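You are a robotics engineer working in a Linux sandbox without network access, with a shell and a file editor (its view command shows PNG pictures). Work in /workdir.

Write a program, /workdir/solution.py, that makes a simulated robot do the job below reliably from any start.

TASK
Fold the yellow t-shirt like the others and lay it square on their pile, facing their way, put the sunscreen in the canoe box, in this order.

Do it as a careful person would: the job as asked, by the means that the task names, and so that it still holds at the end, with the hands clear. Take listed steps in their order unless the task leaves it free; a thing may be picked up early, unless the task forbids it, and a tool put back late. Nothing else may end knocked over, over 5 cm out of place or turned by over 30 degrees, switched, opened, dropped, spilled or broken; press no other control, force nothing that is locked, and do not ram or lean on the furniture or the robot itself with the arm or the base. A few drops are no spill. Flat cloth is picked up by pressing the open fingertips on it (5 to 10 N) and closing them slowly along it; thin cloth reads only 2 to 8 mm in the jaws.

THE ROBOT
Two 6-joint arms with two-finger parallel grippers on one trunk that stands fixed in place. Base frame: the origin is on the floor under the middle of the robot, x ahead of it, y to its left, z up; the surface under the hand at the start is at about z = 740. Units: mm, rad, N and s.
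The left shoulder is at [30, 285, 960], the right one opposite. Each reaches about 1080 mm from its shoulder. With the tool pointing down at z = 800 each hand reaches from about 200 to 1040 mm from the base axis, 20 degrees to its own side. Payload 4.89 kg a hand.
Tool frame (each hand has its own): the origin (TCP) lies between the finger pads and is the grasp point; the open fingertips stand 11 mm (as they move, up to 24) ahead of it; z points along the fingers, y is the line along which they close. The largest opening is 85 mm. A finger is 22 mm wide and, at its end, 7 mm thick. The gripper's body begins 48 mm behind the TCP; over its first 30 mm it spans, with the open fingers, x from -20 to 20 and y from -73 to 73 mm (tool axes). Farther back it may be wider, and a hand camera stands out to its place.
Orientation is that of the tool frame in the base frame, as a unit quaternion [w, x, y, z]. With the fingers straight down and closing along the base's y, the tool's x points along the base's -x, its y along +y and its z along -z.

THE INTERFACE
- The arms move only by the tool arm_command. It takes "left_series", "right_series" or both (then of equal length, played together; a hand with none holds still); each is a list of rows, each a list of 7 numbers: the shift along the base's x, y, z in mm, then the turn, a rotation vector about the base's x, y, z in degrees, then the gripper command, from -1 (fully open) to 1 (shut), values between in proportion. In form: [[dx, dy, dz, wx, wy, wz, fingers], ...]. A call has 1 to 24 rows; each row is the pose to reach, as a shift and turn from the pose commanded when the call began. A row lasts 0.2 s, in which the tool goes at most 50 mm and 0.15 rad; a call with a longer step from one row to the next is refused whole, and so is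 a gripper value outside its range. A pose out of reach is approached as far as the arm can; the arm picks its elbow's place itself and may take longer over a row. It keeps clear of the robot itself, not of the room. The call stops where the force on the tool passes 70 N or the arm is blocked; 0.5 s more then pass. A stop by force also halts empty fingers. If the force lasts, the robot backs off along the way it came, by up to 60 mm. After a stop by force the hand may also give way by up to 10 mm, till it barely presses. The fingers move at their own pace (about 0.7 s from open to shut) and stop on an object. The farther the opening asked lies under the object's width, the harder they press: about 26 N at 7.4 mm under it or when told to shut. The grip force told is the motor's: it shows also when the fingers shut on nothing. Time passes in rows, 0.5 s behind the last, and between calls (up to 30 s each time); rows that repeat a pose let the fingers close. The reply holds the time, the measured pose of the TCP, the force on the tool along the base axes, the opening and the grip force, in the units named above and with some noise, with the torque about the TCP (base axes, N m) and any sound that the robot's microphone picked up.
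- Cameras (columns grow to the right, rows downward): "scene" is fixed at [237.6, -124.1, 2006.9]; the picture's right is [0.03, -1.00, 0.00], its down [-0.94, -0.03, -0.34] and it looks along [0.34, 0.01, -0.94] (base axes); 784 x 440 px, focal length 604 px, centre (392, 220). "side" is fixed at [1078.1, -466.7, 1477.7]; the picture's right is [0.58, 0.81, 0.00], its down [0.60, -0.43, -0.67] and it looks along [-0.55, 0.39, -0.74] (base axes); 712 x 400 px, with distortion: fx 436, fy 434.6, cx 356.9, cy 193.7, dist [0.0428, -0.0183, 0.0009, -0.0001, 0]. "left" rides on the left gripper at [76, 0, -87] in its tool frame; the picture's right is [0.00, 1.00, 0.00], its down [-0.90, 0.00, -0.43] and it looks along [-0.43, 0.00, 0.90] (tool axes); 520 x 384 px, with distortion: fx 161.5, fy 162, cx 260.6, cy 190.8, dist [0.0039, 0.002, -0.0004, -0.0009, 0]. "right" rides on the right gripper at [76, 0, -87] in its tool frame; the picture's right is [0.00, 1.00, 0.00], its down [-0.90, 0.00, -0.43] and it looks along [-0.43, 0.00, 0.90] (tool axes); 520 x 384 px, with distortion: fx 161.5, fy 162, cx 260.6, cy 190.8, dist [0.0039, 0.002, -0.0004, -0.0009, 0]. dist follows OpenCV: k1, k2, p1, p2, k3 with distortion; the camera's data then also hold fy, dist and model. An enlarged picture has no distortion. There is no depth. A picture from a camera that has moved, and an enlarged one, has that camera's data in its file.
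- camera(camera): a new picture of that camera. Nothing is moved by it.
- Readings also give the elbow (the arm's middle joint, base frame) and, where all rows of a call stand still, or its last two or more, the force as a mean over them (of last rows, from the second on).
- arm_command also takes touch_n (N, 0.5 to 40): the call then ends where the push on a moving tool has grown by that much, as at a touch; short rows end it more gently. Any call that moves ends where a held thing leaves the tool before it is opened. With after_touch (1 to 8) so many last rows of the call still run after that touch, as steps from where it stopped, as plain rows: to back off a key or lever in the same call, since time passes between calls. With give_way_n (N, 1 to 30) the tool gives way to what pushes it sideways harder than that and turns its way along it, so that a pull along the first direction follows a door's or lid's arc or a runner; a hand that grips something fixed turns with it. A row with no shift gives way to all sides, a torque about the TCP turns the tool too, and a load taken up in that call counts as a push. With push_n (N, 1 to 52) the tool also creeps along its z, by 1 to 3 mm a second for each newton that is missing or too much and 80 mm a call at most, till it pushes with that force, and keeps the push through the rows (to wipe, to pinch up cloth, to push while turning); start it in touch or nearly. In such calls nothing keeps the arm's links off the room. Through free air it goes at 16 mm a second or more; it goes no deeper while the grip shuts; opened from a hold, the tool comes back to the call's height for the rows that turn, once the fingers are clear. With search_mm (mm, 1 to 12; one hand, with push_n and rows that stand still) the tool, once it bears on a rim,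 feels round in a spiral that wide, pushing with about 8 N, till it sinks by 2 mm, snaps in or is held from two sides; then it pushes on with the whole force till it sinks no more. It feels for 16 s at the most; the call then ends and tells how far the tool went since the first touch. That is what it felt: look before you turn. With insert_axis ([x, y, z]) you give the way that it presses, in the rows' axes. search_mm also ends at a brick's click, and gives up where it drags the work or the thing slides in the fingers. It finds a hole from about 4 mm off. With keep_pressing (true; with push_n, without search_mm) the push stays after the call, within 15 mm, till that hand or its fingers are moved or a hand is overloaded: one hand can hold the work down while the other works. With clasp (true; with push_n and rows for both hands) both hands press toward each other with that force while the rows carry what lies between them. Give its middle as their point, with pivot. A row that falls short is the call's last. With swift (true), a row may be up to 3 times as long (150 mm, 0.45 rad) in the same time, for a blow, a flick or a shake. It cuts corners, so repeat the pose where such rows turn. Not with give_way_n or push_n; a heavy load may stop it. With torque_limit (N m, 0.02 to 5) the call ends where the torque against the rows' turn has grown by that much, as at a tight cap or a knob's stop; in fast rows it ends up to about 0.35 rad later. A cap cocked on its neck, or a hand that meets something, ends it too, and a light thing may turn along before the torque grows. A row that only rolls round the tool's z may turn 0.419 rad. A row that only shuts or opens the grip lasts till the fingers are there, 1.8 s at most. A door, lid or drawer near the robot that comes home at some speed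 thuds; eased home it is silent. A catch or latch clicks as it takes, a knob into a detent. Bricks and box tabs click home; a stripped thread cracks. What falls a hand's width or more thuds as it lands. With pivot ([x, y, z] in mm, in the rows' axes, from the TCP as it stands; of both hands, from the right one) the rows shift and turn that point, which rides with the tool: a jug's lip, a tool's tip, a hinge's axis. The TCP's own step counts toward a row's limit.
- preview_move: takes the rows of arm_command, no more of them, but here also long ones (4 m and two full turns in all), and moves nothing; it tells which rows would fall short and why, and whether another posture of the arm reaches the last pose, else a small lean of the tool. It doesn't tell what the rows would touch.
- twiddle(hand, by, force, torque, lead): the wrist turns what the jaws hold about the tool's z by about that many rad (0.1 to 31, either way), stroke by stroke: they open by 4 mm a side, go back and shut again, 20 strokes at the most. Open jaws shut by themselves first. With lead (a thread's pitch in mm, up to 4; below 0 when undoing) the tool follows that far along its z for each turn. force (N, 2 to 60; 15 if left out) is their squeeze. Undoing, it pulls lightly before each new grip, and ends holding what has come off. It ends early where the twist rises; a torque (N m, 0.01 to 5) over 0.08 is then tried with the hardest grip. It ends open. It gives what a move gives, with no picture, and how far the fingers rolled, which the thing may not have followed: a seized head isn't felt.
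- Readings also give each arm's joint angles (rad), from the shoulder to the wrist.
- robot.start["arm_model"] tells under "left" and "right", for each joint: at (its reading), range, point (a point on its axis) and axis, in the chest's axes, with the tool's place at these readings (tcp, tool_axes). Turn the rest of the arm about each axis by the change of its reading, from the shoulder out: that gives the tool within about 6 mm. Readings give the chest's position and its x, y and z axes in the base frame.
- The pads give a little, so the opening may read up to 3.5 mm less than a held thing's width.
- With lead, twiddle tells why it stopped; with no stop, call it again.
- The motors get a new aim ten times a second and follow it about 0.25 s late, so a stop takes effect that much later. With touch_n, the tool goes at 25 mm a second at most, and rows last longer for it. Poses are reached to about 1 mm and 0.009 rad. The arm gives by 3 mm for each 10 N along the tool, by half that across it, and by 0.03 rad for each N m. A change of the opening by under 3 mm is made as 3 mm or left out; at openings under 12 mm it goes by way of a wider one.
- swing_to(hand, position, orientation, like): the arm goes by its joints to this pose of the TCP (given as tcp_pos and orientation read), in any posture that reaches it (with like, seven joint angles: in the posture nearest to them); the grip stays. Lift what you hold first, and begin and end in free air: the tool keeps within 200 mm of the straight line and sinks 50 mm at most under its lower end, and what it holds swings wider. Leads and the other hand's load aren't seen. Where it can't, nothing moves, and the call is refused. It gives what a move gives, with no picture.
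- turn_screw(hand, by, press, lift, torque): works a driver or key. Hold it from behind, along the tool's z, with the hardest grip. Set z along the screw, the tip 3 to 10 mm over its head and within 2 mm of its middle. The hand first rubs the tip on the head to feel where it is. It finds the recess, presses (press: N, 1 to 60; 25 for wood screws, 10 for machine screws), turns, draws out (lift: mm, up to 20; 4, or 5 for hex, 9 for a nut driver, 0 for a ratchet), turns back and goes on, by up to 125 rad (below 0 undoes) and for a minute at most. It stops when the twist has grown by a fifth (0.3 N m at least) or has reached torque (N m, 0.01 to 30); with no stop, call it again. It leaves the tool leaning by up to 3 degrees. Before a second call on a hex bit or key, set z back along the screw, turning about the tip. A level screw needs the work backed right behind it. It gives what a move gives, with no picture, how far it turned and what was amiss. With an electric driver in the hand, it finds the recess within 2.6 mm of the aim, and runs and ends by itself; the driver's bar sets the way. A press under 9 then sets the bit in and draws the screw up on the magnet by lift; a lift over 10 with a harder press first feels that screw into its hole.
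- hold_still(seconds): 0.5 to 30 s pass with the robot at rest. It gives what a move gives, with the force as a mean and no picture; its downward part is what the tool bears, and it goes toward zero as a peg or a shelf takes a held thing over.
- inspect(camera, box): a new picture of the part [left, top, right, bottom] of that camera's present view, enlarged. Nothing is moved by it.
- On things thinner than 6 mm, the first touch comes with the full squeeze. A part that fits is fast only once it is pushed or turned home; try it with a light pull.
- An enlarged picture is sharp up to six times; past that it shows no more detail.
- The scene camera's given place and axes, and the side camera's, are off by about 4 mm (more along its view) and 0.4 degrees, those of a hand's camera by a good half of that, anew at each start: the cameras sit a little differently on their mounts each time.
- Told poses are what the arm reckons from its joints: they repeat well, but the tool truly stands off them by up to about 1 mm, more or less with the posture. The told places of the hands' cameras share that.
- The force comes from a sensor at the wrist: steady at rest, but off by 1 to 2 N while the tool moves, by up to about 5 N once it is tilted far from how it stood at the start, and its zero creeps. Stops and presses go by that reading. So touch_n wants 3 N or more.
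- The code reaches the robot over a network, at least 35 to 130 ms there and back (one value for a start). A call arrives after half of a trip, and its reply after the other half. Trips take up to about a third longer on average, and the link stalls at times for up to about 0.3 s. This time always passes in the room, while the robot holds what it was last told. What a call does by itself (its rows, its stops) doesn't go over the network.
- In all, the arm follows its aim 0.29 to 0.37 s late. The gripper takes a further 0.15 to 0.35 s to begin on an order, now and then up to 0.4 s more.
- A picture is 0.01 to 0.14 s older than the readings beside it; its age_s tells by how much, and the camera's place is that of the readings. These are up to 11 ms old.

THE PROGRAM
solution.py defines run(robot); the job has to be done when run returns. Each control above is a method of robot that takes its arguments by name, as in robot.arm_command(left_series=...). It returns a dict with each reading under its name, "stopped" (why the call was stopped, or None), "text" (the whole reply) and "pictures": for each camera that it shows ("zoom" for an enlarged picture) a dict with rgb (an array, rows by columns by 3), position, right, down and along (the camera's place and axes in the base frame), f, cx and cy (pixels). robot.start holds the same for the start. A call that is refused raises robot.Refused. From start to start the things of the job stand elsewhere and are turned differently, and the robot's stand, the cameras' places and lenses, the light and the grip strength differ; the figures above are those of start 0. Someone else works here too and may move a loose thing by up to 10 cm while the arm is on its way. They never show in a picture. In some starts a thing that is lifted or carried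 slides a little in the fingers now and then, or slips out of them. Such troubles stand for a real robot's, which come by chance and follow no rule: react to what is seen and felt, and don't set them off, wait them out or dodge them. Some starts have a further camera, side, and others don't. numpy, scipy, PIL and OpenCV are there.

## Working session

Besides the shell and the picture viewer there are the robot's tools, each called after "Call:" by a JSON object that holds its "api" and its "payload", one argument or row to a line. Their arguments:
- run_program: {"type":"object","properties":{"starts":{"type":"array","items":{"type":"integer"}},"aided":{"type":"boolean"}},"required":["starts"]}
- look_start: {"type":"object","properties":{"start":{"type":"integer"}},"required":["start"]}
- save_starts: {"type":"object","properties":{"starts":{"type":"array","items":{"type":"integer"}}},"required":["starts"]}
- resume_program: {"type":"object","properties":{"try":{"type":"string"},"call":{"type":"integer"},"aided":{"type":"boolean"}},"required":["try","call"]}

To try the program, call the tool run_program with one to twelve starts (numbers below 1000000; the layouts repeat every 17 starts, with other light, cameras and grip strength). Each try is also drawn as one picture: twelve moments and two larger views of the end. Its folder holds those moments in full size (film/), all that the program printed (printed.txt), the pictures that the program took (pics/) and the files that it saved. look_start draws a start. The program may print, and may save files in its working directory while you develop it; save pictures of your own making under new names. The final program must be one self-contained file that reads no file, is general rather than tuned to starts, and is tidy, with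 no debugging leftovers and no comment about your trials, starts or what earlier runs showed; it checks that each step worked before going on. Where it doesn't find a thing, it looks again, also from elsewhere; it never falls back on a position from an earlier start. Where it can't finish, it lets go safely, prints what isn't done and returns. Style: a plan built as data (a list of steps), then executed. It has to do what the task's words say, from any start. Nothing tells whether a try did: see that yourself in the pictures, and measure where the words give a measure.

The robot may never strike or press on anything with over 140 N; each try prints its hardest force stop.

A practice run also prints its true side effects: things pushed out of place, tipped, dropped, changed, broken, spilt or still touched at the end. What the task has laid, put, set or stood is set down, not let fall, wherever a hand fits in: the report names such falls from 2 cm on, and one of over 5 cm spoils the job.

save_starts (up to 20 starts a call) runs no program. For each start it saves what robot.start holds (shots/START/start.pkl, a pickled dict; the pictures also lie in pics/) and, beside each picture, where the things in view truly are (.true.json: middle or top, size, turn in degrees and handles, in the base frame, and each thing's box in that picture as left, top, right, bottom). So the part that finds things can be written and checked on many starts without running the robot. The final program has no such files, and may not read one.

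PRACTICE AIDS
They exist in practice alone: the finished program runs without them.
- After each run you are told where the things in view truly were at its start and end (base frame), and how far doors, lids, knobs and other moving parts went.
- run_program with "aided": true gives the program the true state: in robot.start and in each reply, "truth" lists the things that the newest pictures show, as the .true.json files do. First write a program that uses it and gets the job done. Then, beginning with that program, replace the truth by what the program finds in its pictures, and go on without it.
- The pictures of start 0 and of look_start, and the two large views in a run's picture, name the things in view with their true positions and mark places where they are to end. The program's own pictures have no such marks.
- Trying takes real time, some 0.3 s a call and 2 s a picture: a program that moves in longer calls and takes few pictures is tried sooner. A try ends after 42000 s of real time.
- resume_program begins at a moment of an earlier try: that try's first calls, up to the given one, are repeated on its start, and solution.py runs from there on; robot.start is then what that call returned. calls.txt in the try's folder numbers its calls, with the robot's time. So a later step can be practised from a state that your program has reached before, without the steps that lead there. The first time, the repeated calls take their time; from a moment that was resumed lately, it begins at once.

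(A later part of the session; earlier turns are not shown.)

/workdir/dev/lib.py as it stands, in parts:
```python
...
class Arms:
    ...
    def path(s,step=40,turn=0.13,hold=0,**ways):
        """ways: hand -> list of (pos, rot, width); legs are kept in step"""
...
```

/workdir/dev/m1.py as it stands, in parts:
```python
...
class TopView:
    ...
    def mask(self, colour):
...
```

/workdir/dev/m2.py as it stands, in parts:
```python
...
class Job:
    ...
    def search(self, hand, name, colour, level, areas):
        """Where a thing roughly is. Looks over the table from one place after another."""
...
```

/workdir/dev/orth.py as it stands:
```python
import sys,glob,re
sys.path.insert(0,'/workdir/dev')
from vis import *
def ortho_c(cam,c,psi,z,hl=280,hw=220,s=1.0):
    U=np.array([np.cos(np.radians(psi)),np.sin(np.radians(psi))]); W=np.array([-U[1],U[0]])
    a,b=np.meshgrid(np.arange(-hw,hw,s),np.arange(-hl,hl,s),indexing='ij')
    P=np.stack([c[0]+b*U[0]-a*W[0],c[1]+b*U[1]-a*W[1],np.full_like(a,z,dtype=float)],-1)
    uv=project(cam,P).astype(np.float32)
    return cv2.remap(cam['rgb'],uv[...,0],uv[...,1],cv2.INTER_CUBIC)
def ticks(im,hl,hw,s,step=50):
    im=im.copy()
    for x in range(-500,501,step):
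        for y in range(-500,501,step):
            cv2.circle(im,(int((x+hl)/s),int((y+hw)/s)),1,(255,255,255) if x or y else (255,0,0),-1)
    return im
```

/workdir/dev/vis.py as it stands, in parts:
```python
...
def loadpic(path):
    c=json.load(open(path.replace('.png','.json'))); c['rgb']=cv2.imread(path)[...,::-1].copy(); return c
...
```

Call:
{"api": "run_program", "payload": {
  "starts": [154,155,158,159,160,161,162,163,164,166,167,169]
}}

```text
start 154: the program ran to its end; ended at 182 s after 95 calls; force stops 0; side effects: none; picture: runs/017_start154/film.png
truly, at the start (base frame, mm): yellow t-shirt middle [757.0, 36.0, 742.0], its own corners (two of the hem, then the upper outer ends) [[993.0, -125.0, 742.0], [984.0, 208.0, 742.0], [636.0, 285.0, 743.0], [649.0, -219.0, 743.0]], the middle of its top edge [554.0, 31.0, 742.0], 100% lying open; sunscreen middle [861.0, -320.0, 789.0], turned 175.0 degrees; camp box top [640.0, -336.0, 744.0], turned 116.0 degrees; canoe box middle [640.0, -336.0, 767.0], turned 116.0 degrees
truly, at the end (base frame, mm): yellow t-shirt middle [845.0, 463.0, 794.0], its own corners (two of the hem, then the upper outer ends) [[774.0, 424.0, 792.0], [762.0, 476.0, 788.0], [816.0, 405.0, 812.0], [820.0, 411.0, 792.0]], the middle of its top edge [727.0, 435.0, 782.0], 27% lying open; sunscreen middle [639.0, -334.0, 793.0], turned 178.0 degrees; camp box top [640.0, -336.0, 744.0], turned 116.0 degrees; canoe box middle [640.0, -336.0, 767.0], turned 116.0 degrees; folded yellow t-shirt middle [833.0, 493.0, 771.0], turned 99.0 degrees; folded yellow t-shirt middle [828.0, 477.0, 750.0], turned 96.0 degrees
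The shirt lies folded on the pile, and the sunscreen is in the canoe box.

start 155: the program ran to its end; ended at 127 s after 58 calls; force stops 0; side effects: none; picture: runs/017_start155/film.png
truly, at the start (base frame, mm): yellow t-shirt middle [623.0, 131.0, 742.0], its own corners (two of the hem, then the upper outer ends) [[851.0, -40.0, 742.0], [858.0, 293.0, 742.0], [513.0, 386.0, 743.0], [503.0, -119.0, 743.0]], the middle of its top edge [420.0, 135.0, 742.0], 100% lying open; sunscreen middle [871.0, -297.0, 789.0], turned -50.0 degrees; camp box top [648.0, -282.0, 744.0], turned 84.0 degrees; canoe box middle [648.0, -282.0, 767.0], turned 84.0 degrees
truly, at the end (base frame, mm): yellow t-shirt middle [410.0, 288.0, 758.0], its own corners (two of the hem, then the upper outer ends) [[318.0, 285.0, 754.0], [337.0, 335.0, 749.0], [365.0, 246.0, 781.0], [385.0, 281.0, 745.0]], the middle of its top edge [405.0, 321.0, 773.0], 24% lying open; sunscreen middle [871.0, -297.0, 789.0], turned -50.0 degrees; camp box top [648.0, -282.0, 744.0], turned 84.0 degrees; canoe box middle [648.0, -282.0, 767.0], turned 84.0 degrees
Could not line the shirt up with the pile: the shirt's front does not show.
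Not done: line the shirt up with the pile; lay the shirt on the pile; square it up with the pile; put the sunscreen in the canoe box.

start 158: the program ran to its end; ended at 190 s after 94 calls; force stops 0; side effects: none; picture: runs/017_start158/film.png
truly, at the start (base frame, mm): yellow t-shirt middle [761.0, 128.0, 742.0], its own corners (two of the hem, then the upper outer ends) [[992.0, -39.0, 742.0], [993.0, 294.0, 742.0], [647.0, 381.0, 743.0], [646.0, -124.0, 743.0]], the middle of its top edge [558.0, 128.0, 742.0], 100% lying open; sunscreen middle [857.0, -145.0, 789.0], turned 126.0 degrees; camp box top [749.0, -275.0, 744.0], turned 82.0 degrees; canoe box middle [749.0, -275.0, 767.0], turned 82.0 degrees
truly, at the end (base frame, mm): yellow t-shirt middle [835.0, 574.0, 793.0], its own corners (two of the hem, then the upper outer ends) [[736.0, 544.0, 791.0], [754.0, 619.0, 788.0], [791.0, 534.0, 807.0], [832.0, 516.0, 790.0]], the middle of its top edge [720.0, 581.0, 783.0], 28% lying open; sunscreen middle [750.0, -276.0, 793.0], turned 127.0 degrees; camp box top [749.0, -275.0, 744.0], turned 82.0 degrees; canoe box middle [749.0, -275.0, 767.0], turned 82.0 degrees; folded yellow t-shirt middle [832.0, 577.0, 771.0], turned 82.0 degrees; folded yellow t-shirt middle [826.0, 575.0, 750.0], turned 81.0 degrees
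The shirt lies folded on the pile, and the sunscreen is in the canoe box.

start 159: the program ran to its end; ended at 184 s after 94 calls; force stops 0; side effects: none; picture: runs/017_start159/film.png
truly, at the start (base frame, mm): yellow t-shirt middle [782.0, 145.0, 742.0], its own corners (two of the hem, then the upper outer ends) [[1013.0, -22.0, 742.0], [1013.0, 311.0, 742.0], [667.0, 397.0, 743.0], [667.0, -107.0, 743.0]], the middle of its top edge [579.0, 145.0, 742.0], 100% lying open; sunscreen middle [866.0, -50.0, 789.0], turned -96.0 degrees; camp box top [793.0, -311.0, 744.0], turned 137.0 degrees; canoe box middle [793.0, -311.0, 767.0], turned 137.0 degrees
truly, at the end (base frame, mm): yellow t-shirt middle [860.0, 545.0, 793.0], its own corners (two of the hem, then the upper outer ends) [[761.0, 521.0, 791.0], [790.0, 584.0, 789.0], [803.0, 508.0, 804.0], [838.0, 513.0, 797.0]], the middle of its top edge [749.0, 582.0, 783.0], 29% lying open; sunscreen middle [792.0, -313.0, 793.0], turned -95.0 degrees; camp box top [793.0, -311.0, 744.0], turned 137.0 degrees; canoe box middle [793.0, -311.0, 767.0], turned 137.0 degrees; folded yellow t-shirt middle [854.0, 560.0, 771.0], turned 71.0 degrees; folded yellow t-shirt middle [849.0, 552.0, 750.0], turned 70.0 degrees
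The shirt lies folded on the pile, and the sunscreen is in the canoe box.

start 160: the program ran to its end; ended at 107 s after 56 calls; force stops 0; side effects: none; picture: runs/017_start160/film.png
truly, at the start (base frame, mm): yellow t-shirt middle [711.0, 76.0, 742.0], its own corners (two of the hem, then the upper outer ends) [[942.0, -91.0, 742.0], [943.0, 242.0, 742.0], [597.0, 328.0, 743.0], [596.0, -176.0, 743.0]], the middle of its top edge [508.0, 76.0, 742.0], 100% lying open; sunscreen middle [862.0, -310.0, 789.0], turned 86.0 degrees; camp box top [722.0, -338.0, 744.0], turned 57.0 degrees; canoe box middle [722.0, -338.0, 767.0], turned 57.0 degrees
truly, at the end (base frame, mm): yellow t-shirt middle [425.0, 229.0, 755.0], its own corners (two of the hem, then the upper outer ends) [[331.0, 221.0, 753.0], [350.0, 283.0, 749.0], [383.0, 187.0, 762.0], [392.0, 225.0, 745.0]], the middle of its top edge [404.0, 262.0, 767.0], 26% lying open; sunscreen middle [862.0, -310.0, 789.0], turned 86.0 degrees; camp box top [722.0, -338.0, 744.0], turned 57.0 degrees; canoe box middle [722.0, -338.0, 767.0], turned 57.0 degrees
Could not line the shirt up with the pile: the shirt's front does not show.
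Not done: line the shirt up with the pile; lay the shirt on the pile; square it up with the pile; put the sunscreen in the canoe box.

start 161: the program ran to its end; ended at 206 s after 105 calls; force stops 0; side effects: none; picture: runs/017_start161/film.png
truly, at the start (base frame, mm): yellow t-shirt middle [659.0, 127.0, 742.0], its own corners (two of the hem, then the upper outer ends) [[887.0, -45.0, 742.0], [894.0, 288.0, 742.0], [550.0, 382.0, 743.0], [539.0, -123.0, 743.0]], the middle of its top edge [456.0, 132.0, 742.0], 100% lying open; sunscreen middle [814.0, -218.0, 789.0], turned -75.0 degrees; camp box top [642.0, -264.0, 744.0], turned 53.0 degrees; canoe box middle [642.0, -264.0, 767.0], turned 53.0 degrees; folded yellow t-shirt middle [775.0, 550.0, 771.0], turned 96.0 degrees; folded yellow t-shirt middle [775.0, 543.0, 750.0], turned 93.0 degrees
truly, at the end (base frame, mm): yellow t-shirt middle [774.0, 548.0, 794.0], its own corners (two of the hem, then the upper outer ends) [[699.0, 492.0, 790.0], [691.0, 557.0, 790.0], [745.0, 486.0, 800.0], [734.0, 557.0, 787.0]], the middle of its top edge [663.0, 526.0, 782.0], 28% lying open; sunscreen middle [640.0, -260.0, 793.0], turned -74.0 degrees; camp box top [642.0, -264.0, 744.0], turned 53.0 degrees; canoe box middle [642.0, -264.0, 767.0], turned 53.0 degrees; folded yellow t-shirt middle [775.0, 550.0, 771.0], turned 96.0 degrees; folded yellow t-shirt middle [775.0, 543.0, 750.0], turned 93.0 degrees
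The shirt lies folded on the pile, and the sunscreen is in the canoe box.

start 162: the program ran to its end; ended at 186 s after 95 calls; force stops 0; side effects: none; picture: runs/017_start162/film.png
truly, at the start (base frame, mm): yellow t-shirt middle [782.0, 145.0, 742.0], its own corners (two of the hem, then the upper outer ends) [[1013.0, -22.0, 742.0], [1013.0, 311.0, 742.0], [667.0, 397.0, 743.0], [667.0, -107.0, 743.0]], the middle of its top edge [579.0, 145.0, 742.0], 100% lying open; sunscreen middle [878.0, -295.0, 789.0], turned 168.0 degrees; camp box top [702.0, -264.0, 744.0], turned 80.0 degrees
truly, at the end (base frame, mm): yellow t-shirt middle [769.0, 530.0, 793.0], its own corners (two of the hem, then the upper outer ends) [[676.0, 506.0, 789.0], [694.0, 579.0, 798.0], [740.0, 516.0, 806.0], [767.0, 437.0, 794.0]], the middle of its top edge [663.0, 556.0, 783.0], 29% lying open; sunscreen middle [702.0, -264.0, 793.0], turned 167.0 degrees; camp box top [702.0, -264.0, 744.0], turned 80.0 degrees; canoe box middle [702.0, -264.0, 767.0], turned 80.0 degrees; folded yellow t-shirt middle [762.0, 539.0, 771.0], turned 75.0 degrees; folded yellow t-shirt middle [761.0, 536.0, 750.0], turned 73.0 degrees
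The shirt lies folded on the pile, and the sunscreen is in the canoe box.

start 163: the program ran to its end; ended at 70 s after 28 calls; force stops 0; side effects: none; picture: runs/017_start163/film.png
truly, at the start (base frame, mm): yellow t-shirt middle [701.0, 140.0, 742.0], its own corners (two of the hem, then the upper outer ends) [[927.0, -34.0, 742.0], [938.0, 299.0, 742.0], [595.0, 396.0, 743.0], [578.0, -108.0, 743.0]], the middle of its top edge [498.0, 147.0, 742.0], 100% lying open; sunscreen middle [830.0, -222.0, 789.0], turned 8.0 degrees; camp box top [686.0, -182.0, 744.0], turned 99.0 degrees; canoe box middle [686.0, -182.0, 767.0], turned 99.0 degrees; folded yellow t-shirt middle [708.0, 589.0, 771.0], turned 62.0 degrees; folded yellow t-shirt middle [710.0, 581.0, 750.0], turned 60.0 degrees
truly, at the end (base frame, mm): yellow t-shirt middle [614.0, -80.0, 763.0], its own corners (two of the hem, then the upper outer ends) [[398.0, -49.0, 741.0], [398.0, -68.0, 762.0], [706.0, -165.0, 747.0], [722.0, -73.0, 741.0]], the middle of its top edge [765.0, -131.0, 751.0], 24% lying open; sunscreen middle [830.0, -222.0, 789.0], turned 8.0 degrees; camp box top [686.0, -182.0, 744.0], turned 99.0 degrees; canoe box middle [686.0, -182.0, 767.0], turned 99.0 degrees
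Could not fold one side in and turn the shirt over: a place is out of the right hand's reach.
Not done: fold one side in and turn the shirt over; fold the other side in; fold the shirt in half; line the shirt up with the pile; lay the shirt on the pile; square it up with the pile; put the sunscreen in the canoe box.

start 164: the program ran to its end; ended at 105 s after 56 calls; force stops 0; side effects: none; picture: runs/017_start164/film.png
truly, at the start (base frame, mm): yellow t-shirt middle [682.0, 145.0, 742.0], its own corners (two of the hem, then the upper outer ends) [[913.0, -22.0, 742.0], [913.0, 311.0, 742.0], [567.0, 397.0, 743.0], [567.0, -107.0, 743.0]], the middle of its top edge [479.0, 145.0, 742.0], 100% lying open; sunscreen middle [885.0, -176.0, 789.0], turned 127.0 degrees; camp box top [643.0, -234.0, 744.0], turned 78.0 degrees; canoe box middle [643.0, -234.0, 767.0], turned 78.0 degrees
truly, at the end (base frame, mm): yellow t-shirt middle [412.0, 297.0, 757.0], its own corners (two of the hem, then the upper outer ends) [[321.0, 287.0, 751.0], [336.0, 340.0, 749.0], [383.0, 259.0, 787.0], [369.0, 294.0, 745.0]], the middle of its top edge [406.0, 345.0, 764.0], 24% lying open; sunscreen middle [885.0, -176.0, 789.0], turned 127.0 degrees; camp box top [643.0, -234.0, 744.0], turned 78.0 degrees; canoe box middle [643.0, -234.0, 767.0], turned 78.0 degrees
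Could not line the shirt up with the pile: the shirt's front does not show.
Not done: line the shirt up with the pile; lay the shirt on the pile; square it up with the pile; put the sunscreen in the canoe box.

start 166: the program ran to its end; ended at 191 s after 95 calls; force stops 0; side effects: none; picture: runs/017_start166/film.png
truly, at the start (base frame, mm): yellow t-shirt middle [721.0, 121.0, 742.0], its own corners (two of the hem, then the upper outer ends) [[961.0, -33.0, 742.0], [943.0, 299.0, 742.0], [593.0, 367.0, 743.0], [620.0, -137.0, 743.0]], the middle of its top edge [518.0, 110.0, 742.0], 100% lying open; sunscreen middle [915.0, -194.0, 789.0], turned 93.0 degrees; camp box top [713.0, -243.0, 744.0], turned 86.0 degrees; canoe box middle [713.0, -243.0, 767.0], turned 86.0 degrees
truly, at the end (base frame, mm): yellow t-shirt middle [790.0, 533.0, 794.0], its own corners (two of the hem, then the upper outer ends) [[703.0, 496.0, 791.0], [716.0, 554.0, 793.0], [747.0, 482.0, 798.0], [746.0, 487.0, 791.0]], the middle of its top edge [677.0, 541.0, 783.0], 28% lying open; sunscreen middle [713.0, -241.0, 793.0], turned 93.0 degrees; camp box top [713.0, -243.0, 744.0], turned 86.0 degrees; canoe box middle [713.0, -243.0, 767.0], turned 86.0 degrees; folded yellow t-shirt middle [775.0, 541.0, 771.0], turned 86.0 degrees; folded yellow t-shirt middle [777.0, 542.0, 750.0], turned 83.0 degrees
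The shirt lies folded on the pile, and the sunscreen is in the canoe box.

start 167: the program ran to its end; ended at 189 s after 94 calls; force stops 0; side effects: none; picture: runs/017_start167/film.png
truly, at the start (base frame, mm): yellow t-shirt middle [621.0, 131.0, 742.0], its own corners (two of the hem, then the upper outer ends) [[853.0, -35.0, 742.0], [852.0, 298.0, 742.0], [505.0, 383.0, 743.0], [507.0, -122.0, 743.0]], the middle of its top edge [418.0, 130.0, 742.0], 100% lying open; sunscreen middle [790.0, -114.0, 789.0], turned 151.0 degrees; camp box top [562.0, -265.0, 744.0], turned 116.0 degrees; canoe box middle [562.0, -265.0, 767.0], turned 116.0 degrees
truly, at the end (base frame, mm): yellow t-shirt middle [764.0, 559.0, 793.0], its own corners (two of the hem, then the upper outer ends) [[680.0, 546.0, 790.0], [713.0, 608.0, 789.0], [695.0, 529.0, 805.0], [707.0, 565.0, 788.0]], the middle of its top edge [654.0, 611.0, 783.0], 30% lying open; sunscreen middle [561.0, -265.0, 793.0], turned 151.0 degrees; camp box top [562.0, -265.0, 744.0], turned 116.0 degrees; canoe box middle [562.0, -265.0, 767.0], turned 116.0 degrees; folded yellow t-shirt middle [752.0, 578.0, 771.0], turned 63.0 degrees; folded yellow t-shirt middle [753.0, 569.0, 750.0], turned 61.0 degrees
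The shirt lies folded on the pile, and the sunscreen is in the canoe box.

start 169: the program ran to its end; ended at 184 s after 95 calls; force stops 0; side effects: none; picture: runs/017_start169/film.png
truly, at the start (base frame, mm): yellow t-shirt middle [634.0, 132.0, 742.0], its own corners (two of the hem, then the upper outer ends) [[874.0, -23.0, 742.0], [857.0, 310.0, 742.0], [507.0, 378.0, 743.0], [532.0, -126.0, 743.0]], the middle of its top edge [431.0, 121.0, 742.0], 100% lying open; sunscreen middle [864.0, -102.0, 789.0], turned -129.0 degrees; camp box top [673.0, -278.0, 744.0], turned 109.0 degrees; canoe box middle [673.0, -278.0, 767.0], turned 109.0 degrees
truly, at the end (base frame, mm): yellow t-shirt middle [784.0, 524.0, 794.0], its own corners (two of the hem, then the upper outer ends) [[694.0, 509.0, 791.0], [711.0, 574.0, 796.0], [733.0, 496.0, 807.0], [785.0, 456.0, 796.0]], the middle of its top edge [673.0, 545.0, 783.0], 28% lying open; sunscreen middle [674.0, -278.0, 793.0], turned -129.0 degrees; camp box top [673.0, -278.0, 744.0], turned 109.0 degrees; canoe box middle [673.0, -278.0, 767.0], turned 109.0 degrees; folded yellow t-shirt middle [783.0, 525.0, 771.0], turned 78.0 degrees; folded yellow t-shirt middle [777.0, 522.0, 750.0], turned 76.0 degrees
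The shirt lies folded on the pile, and the sunscreen is in the canoe box.
```

```bash
cd /workdir; cat > dev/sum.sh <<'E'
#!/bin/bash
# dev/sum.sh RUN : stage sheets + short log summary
R=$1
python dev/stage.py $R fold_side all /tmp/s1.png & python dev/stage.py $R fold_in_half all /tmp/s2.png & python dev/stage.py $R line_up all /tmp/s3.png & python dev/stage.py $R square_up all /tmp/s4.png & wait
for d in runs/${R}_start*; do echo -n "${d##*start} "; grep -hE "AGAIN|MISSED|TROUBLE|^stack|Traceback" $d/log.txt | cut -c1-70 | tr '\n' ';'; sed -n '/STEP fold_in_half/,/STEP line_up/p' $d/log.txt | grep -E "push_n" | grep -oE "w[0-9.]+ g[0-9]+" | grep -vE "^w(3[0-9]|4[0-9]|5[0-9])\." | tr '\n' ' '; echo; done
E
chmod +x dev/sum.sh; dev/sum.sh 017; sed -n '/STEP turn_over/,$p' runs/017_start163/log.txt | cut -c1-170
```

```text
154 stack [4.7, -13.8] union [3.1, -6.2] 230.9 195.4 4.3;w6.1 g10 w8.3 g5 
155 TROUBLE the shirt's front does not show;w3.7 g24 w6.1 g6 
158 stack [1.6, 11.9] union [1.1, 5.2] 224.9 185.4 1.1;w3.2 g41 w3.2 g16 
159 stack [5.0, -0.6] union [2.6, -0.3] 224.6 182.8 0.5;w4.8 g20 w3.5 g20 
160 TROUBLE the shirt's front does not show;w3.1 g40 w2.1 g29 
161 MISSED left;MISSED left;stack [-6.9, 10.5] union [-6.7, 3.0] 227.0 183.8 8.0;w7.7 g5 w4.4 g3 
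162 stack [1.8, 0.2] union [1.8, -1.1] 219.4 188.2 -0.5;w5.9 g10 w2.8 g13 
163 TROUBLE a place is out of the right hand's reach;
164 TROUBLE the shirt's front does not show;w4.5 g32 w3.3 g11 
166 stack [2.8, -2.4] union [1.4, -1.1] 228.0 181.7 2.4;w5.7 g15 w2.4 g22 
167 stack [4.6, -6.2] union [-0.7, -4.3] 236.9 185.4 0.8;w4.0 g27 w3.6 g27 
169 stack [-3.8, 13.2] union [-3.4, 3.9] 224.2 184.0 -1.5;w6.5 g11 w6.1 g7 
STEP turn_over 10
  t=12.6   | l (727 141) h417 y0 F[1, 0, 0] w85.1 g0 
FOUND shirt [706.0, 142.7] 155419 null
  shirt [485.0, 152.6] -2.3 442.9 161.6 256.2 111.9 1.0
  t=18.7   | l (916 238) h149 y-169 F[0, 0, 0] w35.3 g0 | r (517 3) h150 y-2 F[0, 0, 0] w34.6 g0 
  t=21.4   | r (528 251) h79 y-2 F[0, -1, 0] w34.6 g0 | l (915 236) h78 y-168 F[0, 0, 0] w35.3 g0 
  changed 174.0
  changed 0.0
  t=23.8   | r (527 253) h3 y-2 F[0, -1, 2] w35.3 g0 | l (915 237) h4 y-169 F[0, 0, 0] w35.3 g0 
  t=24.9 {'push_n': 7}  | r (527 253) h3 y-2 F[1, -1, 6] w35.3 g1 | l (915 237) h1 y-169 F[0, 0, 6] w35.3 g0 
  t=37.4 {'push_n': 7}  | r (527 254) h4 y-2 F[0, -1, 8] w3.3 g35 | l (916 237) h2 y-169 F[-2, 0, 7] w5.3 g6 
  t=40.1   | l (916 236) h2 y-169 F[-1, 0, 2] w3.6 g35 
  t=42.9   | r (495 137) h226 y19 F[1, 0, 0] w3.3 g35 | l (866 272) h225 y-147 F[0, -1, -1] w3.3 g34 
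  t=50.0   | r (792 -134) h375 y168 F[-1, 0, -1] w2.6 g35 | l (407 -53) h375 y1 F[2, 0, 0] w3.3 g35 
TROUBLE a place is out of the right hand's reach
  t=65.2 {'touch_n': 5} stopped in row 24 (right hand): the force on the tool changed by as much as was asked; the commanded pose now lies on the row's line, as far along
  t=68.4   | l (406 -52) h89 y1 F[0, 0, 0] w60.4 g0 | r (792 -135) h90 y167 F[-1, 0, 0] w60.4 g0 
  t=69.7   | l (407 -52) h180 y1 F[0, -1, 0] w60.4 g0 | r (792 -134) h179 y167 F[-1, 0, 1] w60.4 g0 
END {}
```

View /tmp/s2.png

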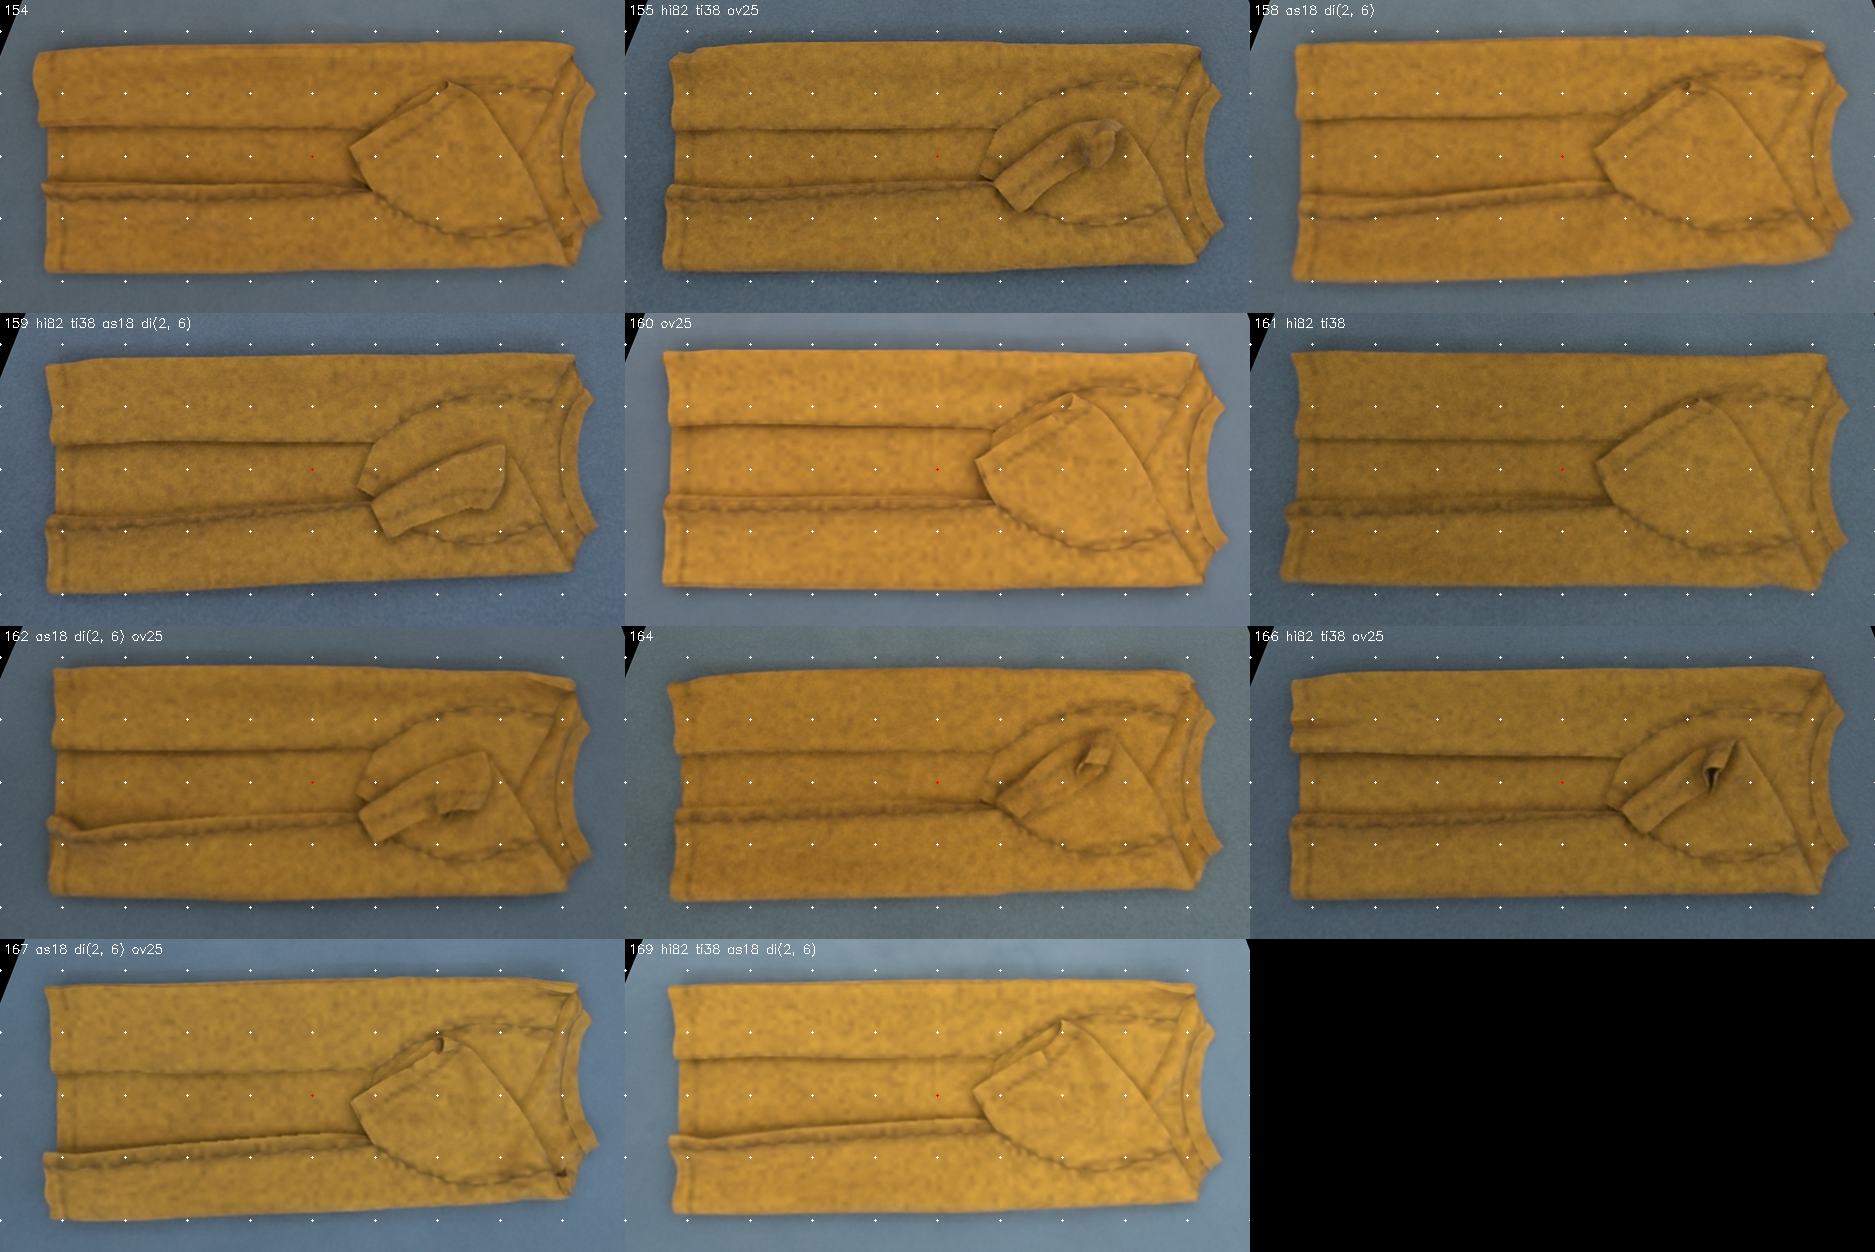

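View /tmp/s3.png

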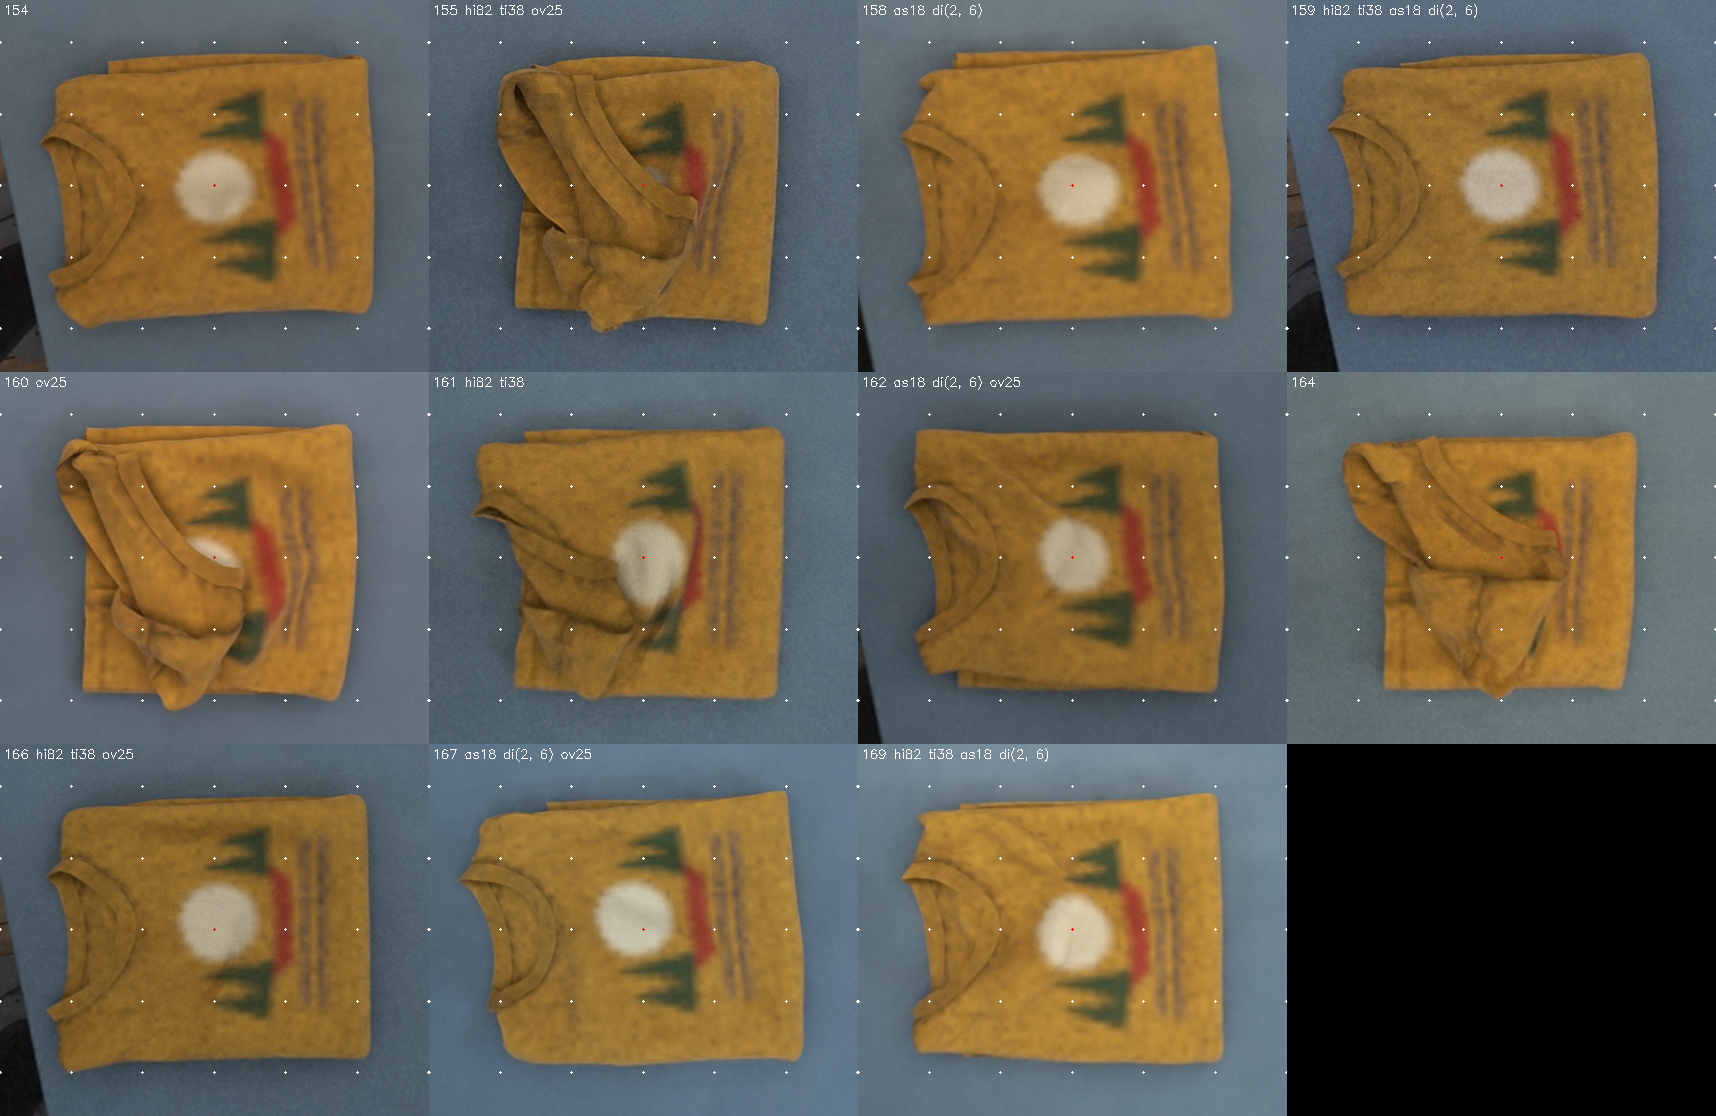

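View /tmp/s4.png

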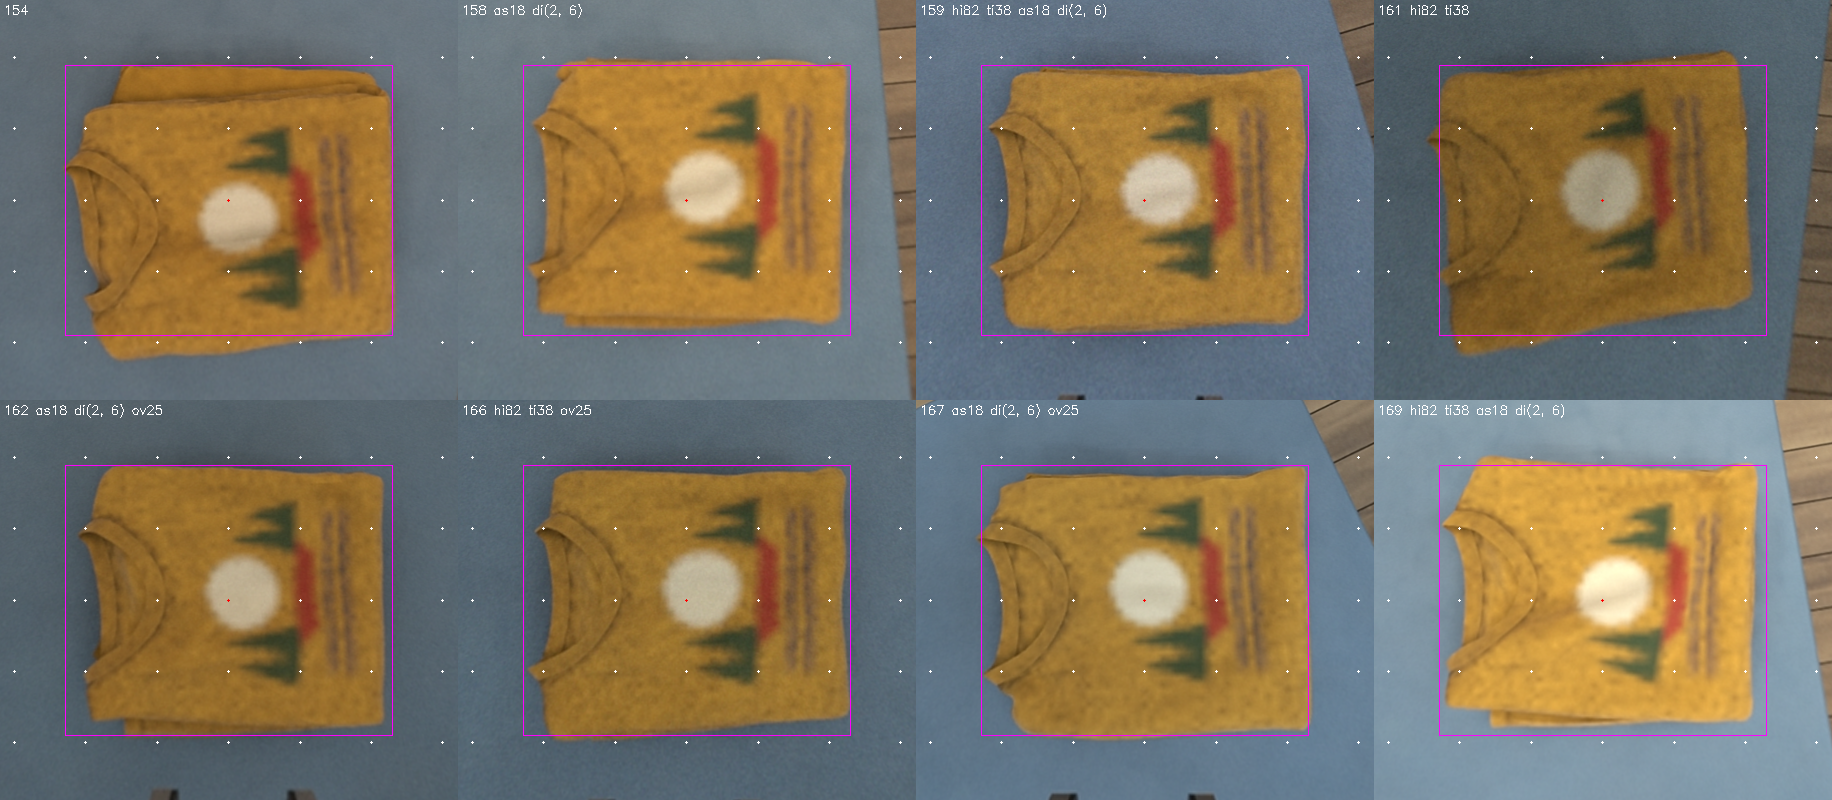

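```bash
cd /workdir
python - <<'E'
import glob,re
D={120,122,125,135,139,141,148,151,152,155,159,162,164,166}
rows=[]
for d in sorted(glob.glob('/workdir/runs/01[567]_start*')):
    s=int(d.split('start')[1]); L=open(d+'/log.txt').read()
    if 'STEP fold_side' not in L: continue
    L=L.split('STEP fold_side')[1].split('STEP')[0]
    fl=re.findall(r'flap (\S+) tip (\[.*?\])',L)[-1]; T=[l for l in L.splitlines() if l.startswith('  t=')]
    P=[l for l in T if 'push_n' in l][-1]
    rows.append((s in D,s,fl,re.findall(r'h-?\d+ y\S+ F\[.*?\] w\S+ g\d+',P)[-1],re.findall(r'w\S+ g\d+',T[-2])[-1],round(float(T[-2].split()[0][2:])-float(T[-3].split()[0][2:]),1)))
for r in sorted(rows): print(*r)
E
grep "pile top" runs/017_start163/log.txt runs/016_start146/log.txt; grep -h "pile top" runs/01[567]*/log.txt | awk '{print $8,$9,$10,$11}' | sort | uniq -c | head -40
```

```text
False 119 ('79.3', '[-115.8, -337.6]') h2 y180 F[-1, -2, 7] w3.6 g9 w3.2 g9 4.4
False 126 ('75.0', '[-112.3, -346.3]') h2 y182 F[1, -2, 6] w3.2 g12 w3.2 g12 4.5
False 127 ('65.2', '[-124.7, -342.3]') h1 y181 F[0, 0, 8] w2.6 g40 w2.6 g40 4.0
False 128 ('60.4', '[-107.7, -337.8]') h1 y181 F[1, 0, 8] w2.4 g38 w2.4 g38 4.0
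False 129 ('78.4', '[-117.3, -337.8]') h2 y180 F[1, -2, 8] w3.2 g32 w2.7 g32 4.3
False 130 ('61.9', '[-109.6, -336.6]') h2 y181 F[1, -1, 8] w3.2 g9 w3.2 g9 3.9
False 132 ('71.3', '[-111.2, -341.5]') h2 y182 F[0, -3, 8] w3.3 g12 w3.3 g12 4.1
False 133 ('75.8', '[-108.7, -329.9]') h1 y180 F[1, -2, 6] w3.1 g25 w3.1 g25 4.0
False 136 ('72.4', '[-107.2, -345.1]') h2 y180 F[0, -2, 8] w3.2 g4 w3.2 g3 3.9
False 137 ('77.0', '[-111.8, -334.9]') h2 y180 F[1, -2, 7] w2.7 g13 w2.7 g12 4.1
False 138 ('60.4', '[-110.0, -342.6]') h1 y180 F[-2, -1, 11] w2.9 g24 w2.9 g24 4.1
False 140 ('65.1', '[-109.9, -342.5]') h2 y179 F[0, -2, 6] w3.7 g5 w3.7 g3 4.1
False 142 ('81.5', '[-107.2, -343.0]') h1 y180 F[-1, -3, 8] w3.6 g5 w3.6 g5 4.1
False 146 ('75.1', '[-108.4, -349.6]') h2 y182 F[0, -2, 6] w3.1 g4 w2.3 g45 4.0
False 149 ('74.3', '[-112.5, -341.2]') h2 y180 F[0, -1, 7] w3.3 g10 w3.3 g10 4.0
False 154 ('77.1', '[-111.9, -340.8]') h2 y180 F[0, -2, 8] w2.9 g31 w2.9 g30 4.2
False 158 ('76.8', '[-107.0, -347.7]') h2 y181 F[0, -2, 7] w4.0 g4 w4.0 g4 4.6
False 160 ('77.3', '[-107.5, -353.9]') h2 y181 F[0, -2, 7] w2.8 g7 w2.8 g7 4.5
False 161 ('64.7', '[-113.7, -347.1]') h2 y180 F[0, 0, 6] w3.2 g9 w2.7 g9 4.1
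False 167 ('62.1', '[-109.5, -330.7]') h2 y181 F[0, -1, 10] w4.0 g9 w3.6 g8 3.9
False 169 ('73.2', '[-105.1, -339.2]') h2 y180 F[0, -2, 8] w3.7 g4 w2.7 g40 4.0
True 120 ('61.7', '[-124.9, -327.5]') h3 y181 F[1, -1, 6] w3.2 g20 w3.2 g20 3.8
True 122 ('60.1', '[-124.7, -326.2]') h2 y180 F[-1, -2, 7] w4.4 g5 w4.4 g5 4.0
True 125 ('60.8', '[-120.4, -337.8]') h2 y181 F[-1, -2, 8] w3.2 g9 w3.2 g10 4.0
True 135 ('47.5', '[-126.2, -312.2]') h1 y182 F[0, -2, 7] w3.9 g8 w3.7 g19 3.9
True 139 ('61.1', '[-107.1, -332.4]') h2 y181 F[-2, 0, 7] w2.7 g28 w2.7 g28 4.0
True 141 ('61.1', '[-109.2, -340.2]') h1 y181 F[1, -3, 7] w2.9 g8 w2.9 g8 4.0
True 148 ('59.6', '[-113.9, -344.1]') h2 y180 F[-1, -2, 8] w3.2 g7 w3.2 g6 4.2
True 151 ('69.6', '[-117.6, -338.4]') h2 y182 F[0, -2, 9] w3.5 g4 w3.5 g5 4.0
True 152 ('66.8', '[-111.3, -346.2]') h2 y180 F[0, -2, 8] w2.9 g11 w2.9 g10 4.0
True 155 ('68.4', '[-109.1, -346.4]') h2 y180 F[1, 0, 6] w3.1 g10 w3.1 g9 4.0
True 159 ('64.1', '[-109.1, -339.2]') h1 y181 F[0, 1, 7] w2.9 g21 w2.9 g21 4.0
True 162 ('62.5', '[-110.6, -339.5]') h2 y179 F[0, -1, 6] w2.8 g30 w2.8 g30 4.0
True 164 ('75.9', '[-109.5, -339.6]') h2 y180 F[0, -2, 8] w3.3 g7 w3.3 g7 4.2
True 166 ('66.5', '[-111.5, -341.8]') h2 y181 F[0, -2, 6] w3.2 g23 w3.2 g23 4.0
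runs/017_start163/log.txt:pile top 33.0 size [227.1, 187.8] table [397.5, -496.2] [948.8, 797.5]
runs/016_start146/log.txt:pile top 36.0 size [227.0, 188.0] table [190.5, -505.2] [948.8, 799.8]
      1 [186.0, -503.0] [948.8, 797.5]
      1 [190.5, -505.2] [948.8, 799.8]
      1 [192.8, -498.5] [944.2, 790.8]
      1 [192.8, -498.5] [946.5, 797.5]
      1 [192.8, -498.5] [948.8, 784.0]
      1 [192.8, -498.5] [951.0, 804.2]
      1 [192.8, -505.2] [946.5, 788.5]
      1 [195.0, -498.5] [948.8, 795.2]
      1 [195.0, -498.5] [948.8, 799.8]
      1 [195.0, -500.8] [951.0, 797.5]
      1 [197.2, -494.0] [946.5, 797.5]
      1 [197.2, -548.0] [948.8, 736.8]
      1 [199.5, -554.8] [957.8, 741.2]
      1 [201.8, -498.5] [948.8, 799.8]
      1 [237.8, -498.5] [996.0, 804.2]
      1 [237.8, -557.0] [971.2, 748.0]
      1 [240.0, -498.5] [989.2, 793.0]
      1 [242.2, -500.8] [969.0, 799.8]
      1 [242.2, -545.8] [1000.5, 750.2]
      1 [244.5, -550.2] [998.2, 741.2]
      1 [255.8, -548.0] [998.2, 752.5]
      1 [258.0, -496.2] [946.5, 793.0]
      1 [264.8, -494.0] [946.5, 793.0]
      1 [287.2, -496.2] [1043.2, 788.5]
      1 [287.2, -498.5] [1020.8, 797.5]
      1 [289.5, -509.8] [1045.5, 799.8]
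      1 [289.5, -595.2] [966.8, 696.2]
      1 [289.5, -597.5] [1043.2, 696.2]
      1 [291.8, -496.2] [1047.8, 793.0]
      1 [291.8, -500.8] [1047.8, 788.5]
      1 [296.2, -500.8] [969.0, 788.5]
      1 [298.5, -496.2] [1043.2, 797.5]
      1 [298.5, -498.5] [1052.2, 790.8]
      1 [303.0, -602.0] [1059.0, 698.5]
      1 [305.2, -498.5] [1056.8, 795.2]
      1 [397.5, -496.2] [948.8, 797.5]
```

```bash
cd /workdir; cat > /tmp/t.py <<'E'
import sys,glob,json,re; sys.path.insert(0,'/workdir/dev')
import numpy as np,cv2
from orth import loadpic
g={}; exec(open('/workdir/dev/m0.py').read()+open('/workdir/dev/m1.py').read()+open('/workdir/dev/m2.py').read(),g)
bad=[d[:-8] for d in glob.glob('/workdir/runs/01[567]*/log.txt') if re.search(r'table \[(397.5|264.8|289.5, -595)',open(d).read())]; print(bad)
rows=[]
for d in bad:
    fs=[d+'/pics/000_scene.png']+[f for f in sorted(glob.glob(d+'/pics/*_left.png')+glob.glob(d+'/pics/*_right.png')) if '/000_' not in f][:2]; row=[]
    for f in fs:
        p=loadpic(f)
        if 'scene' not in f: p['rgb']=p['rgb'][:215]
        v=g['TopView'](p,(600,100),900,0); im=np.clip(v.rgb,0,255).astype(np.uint8).copy(); m=v.mask('table'); im[m]=im[m]//2+np.array([0,110,0],np.uint8); im[~v.seen]=0
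        row.append(cv2.resize(im[:,:,::-1].transpose(1,0,2)[::-1,::-1][150:650].copy(),(560,350))); print(v.table.round(),end=' ')
    rows.append(np.hstack(row))
cv2.imwrite('/tmp/a.png',np.vstack(rows))
E
python /tmp/t.py
```

```text
['/workdir/runs/016_start137', '/workdir/runs/017_start163', '/workdir/runs/015_start133']
[133. 147. 158.] [124. 136. 146.] [144. 154. 160.] [108. 125. 133.] [126. 147. 160.] [134. 158. 173.] [ 89. 109. 122.] [102. 122. 132.] [ 86.  99. 107.] 
```

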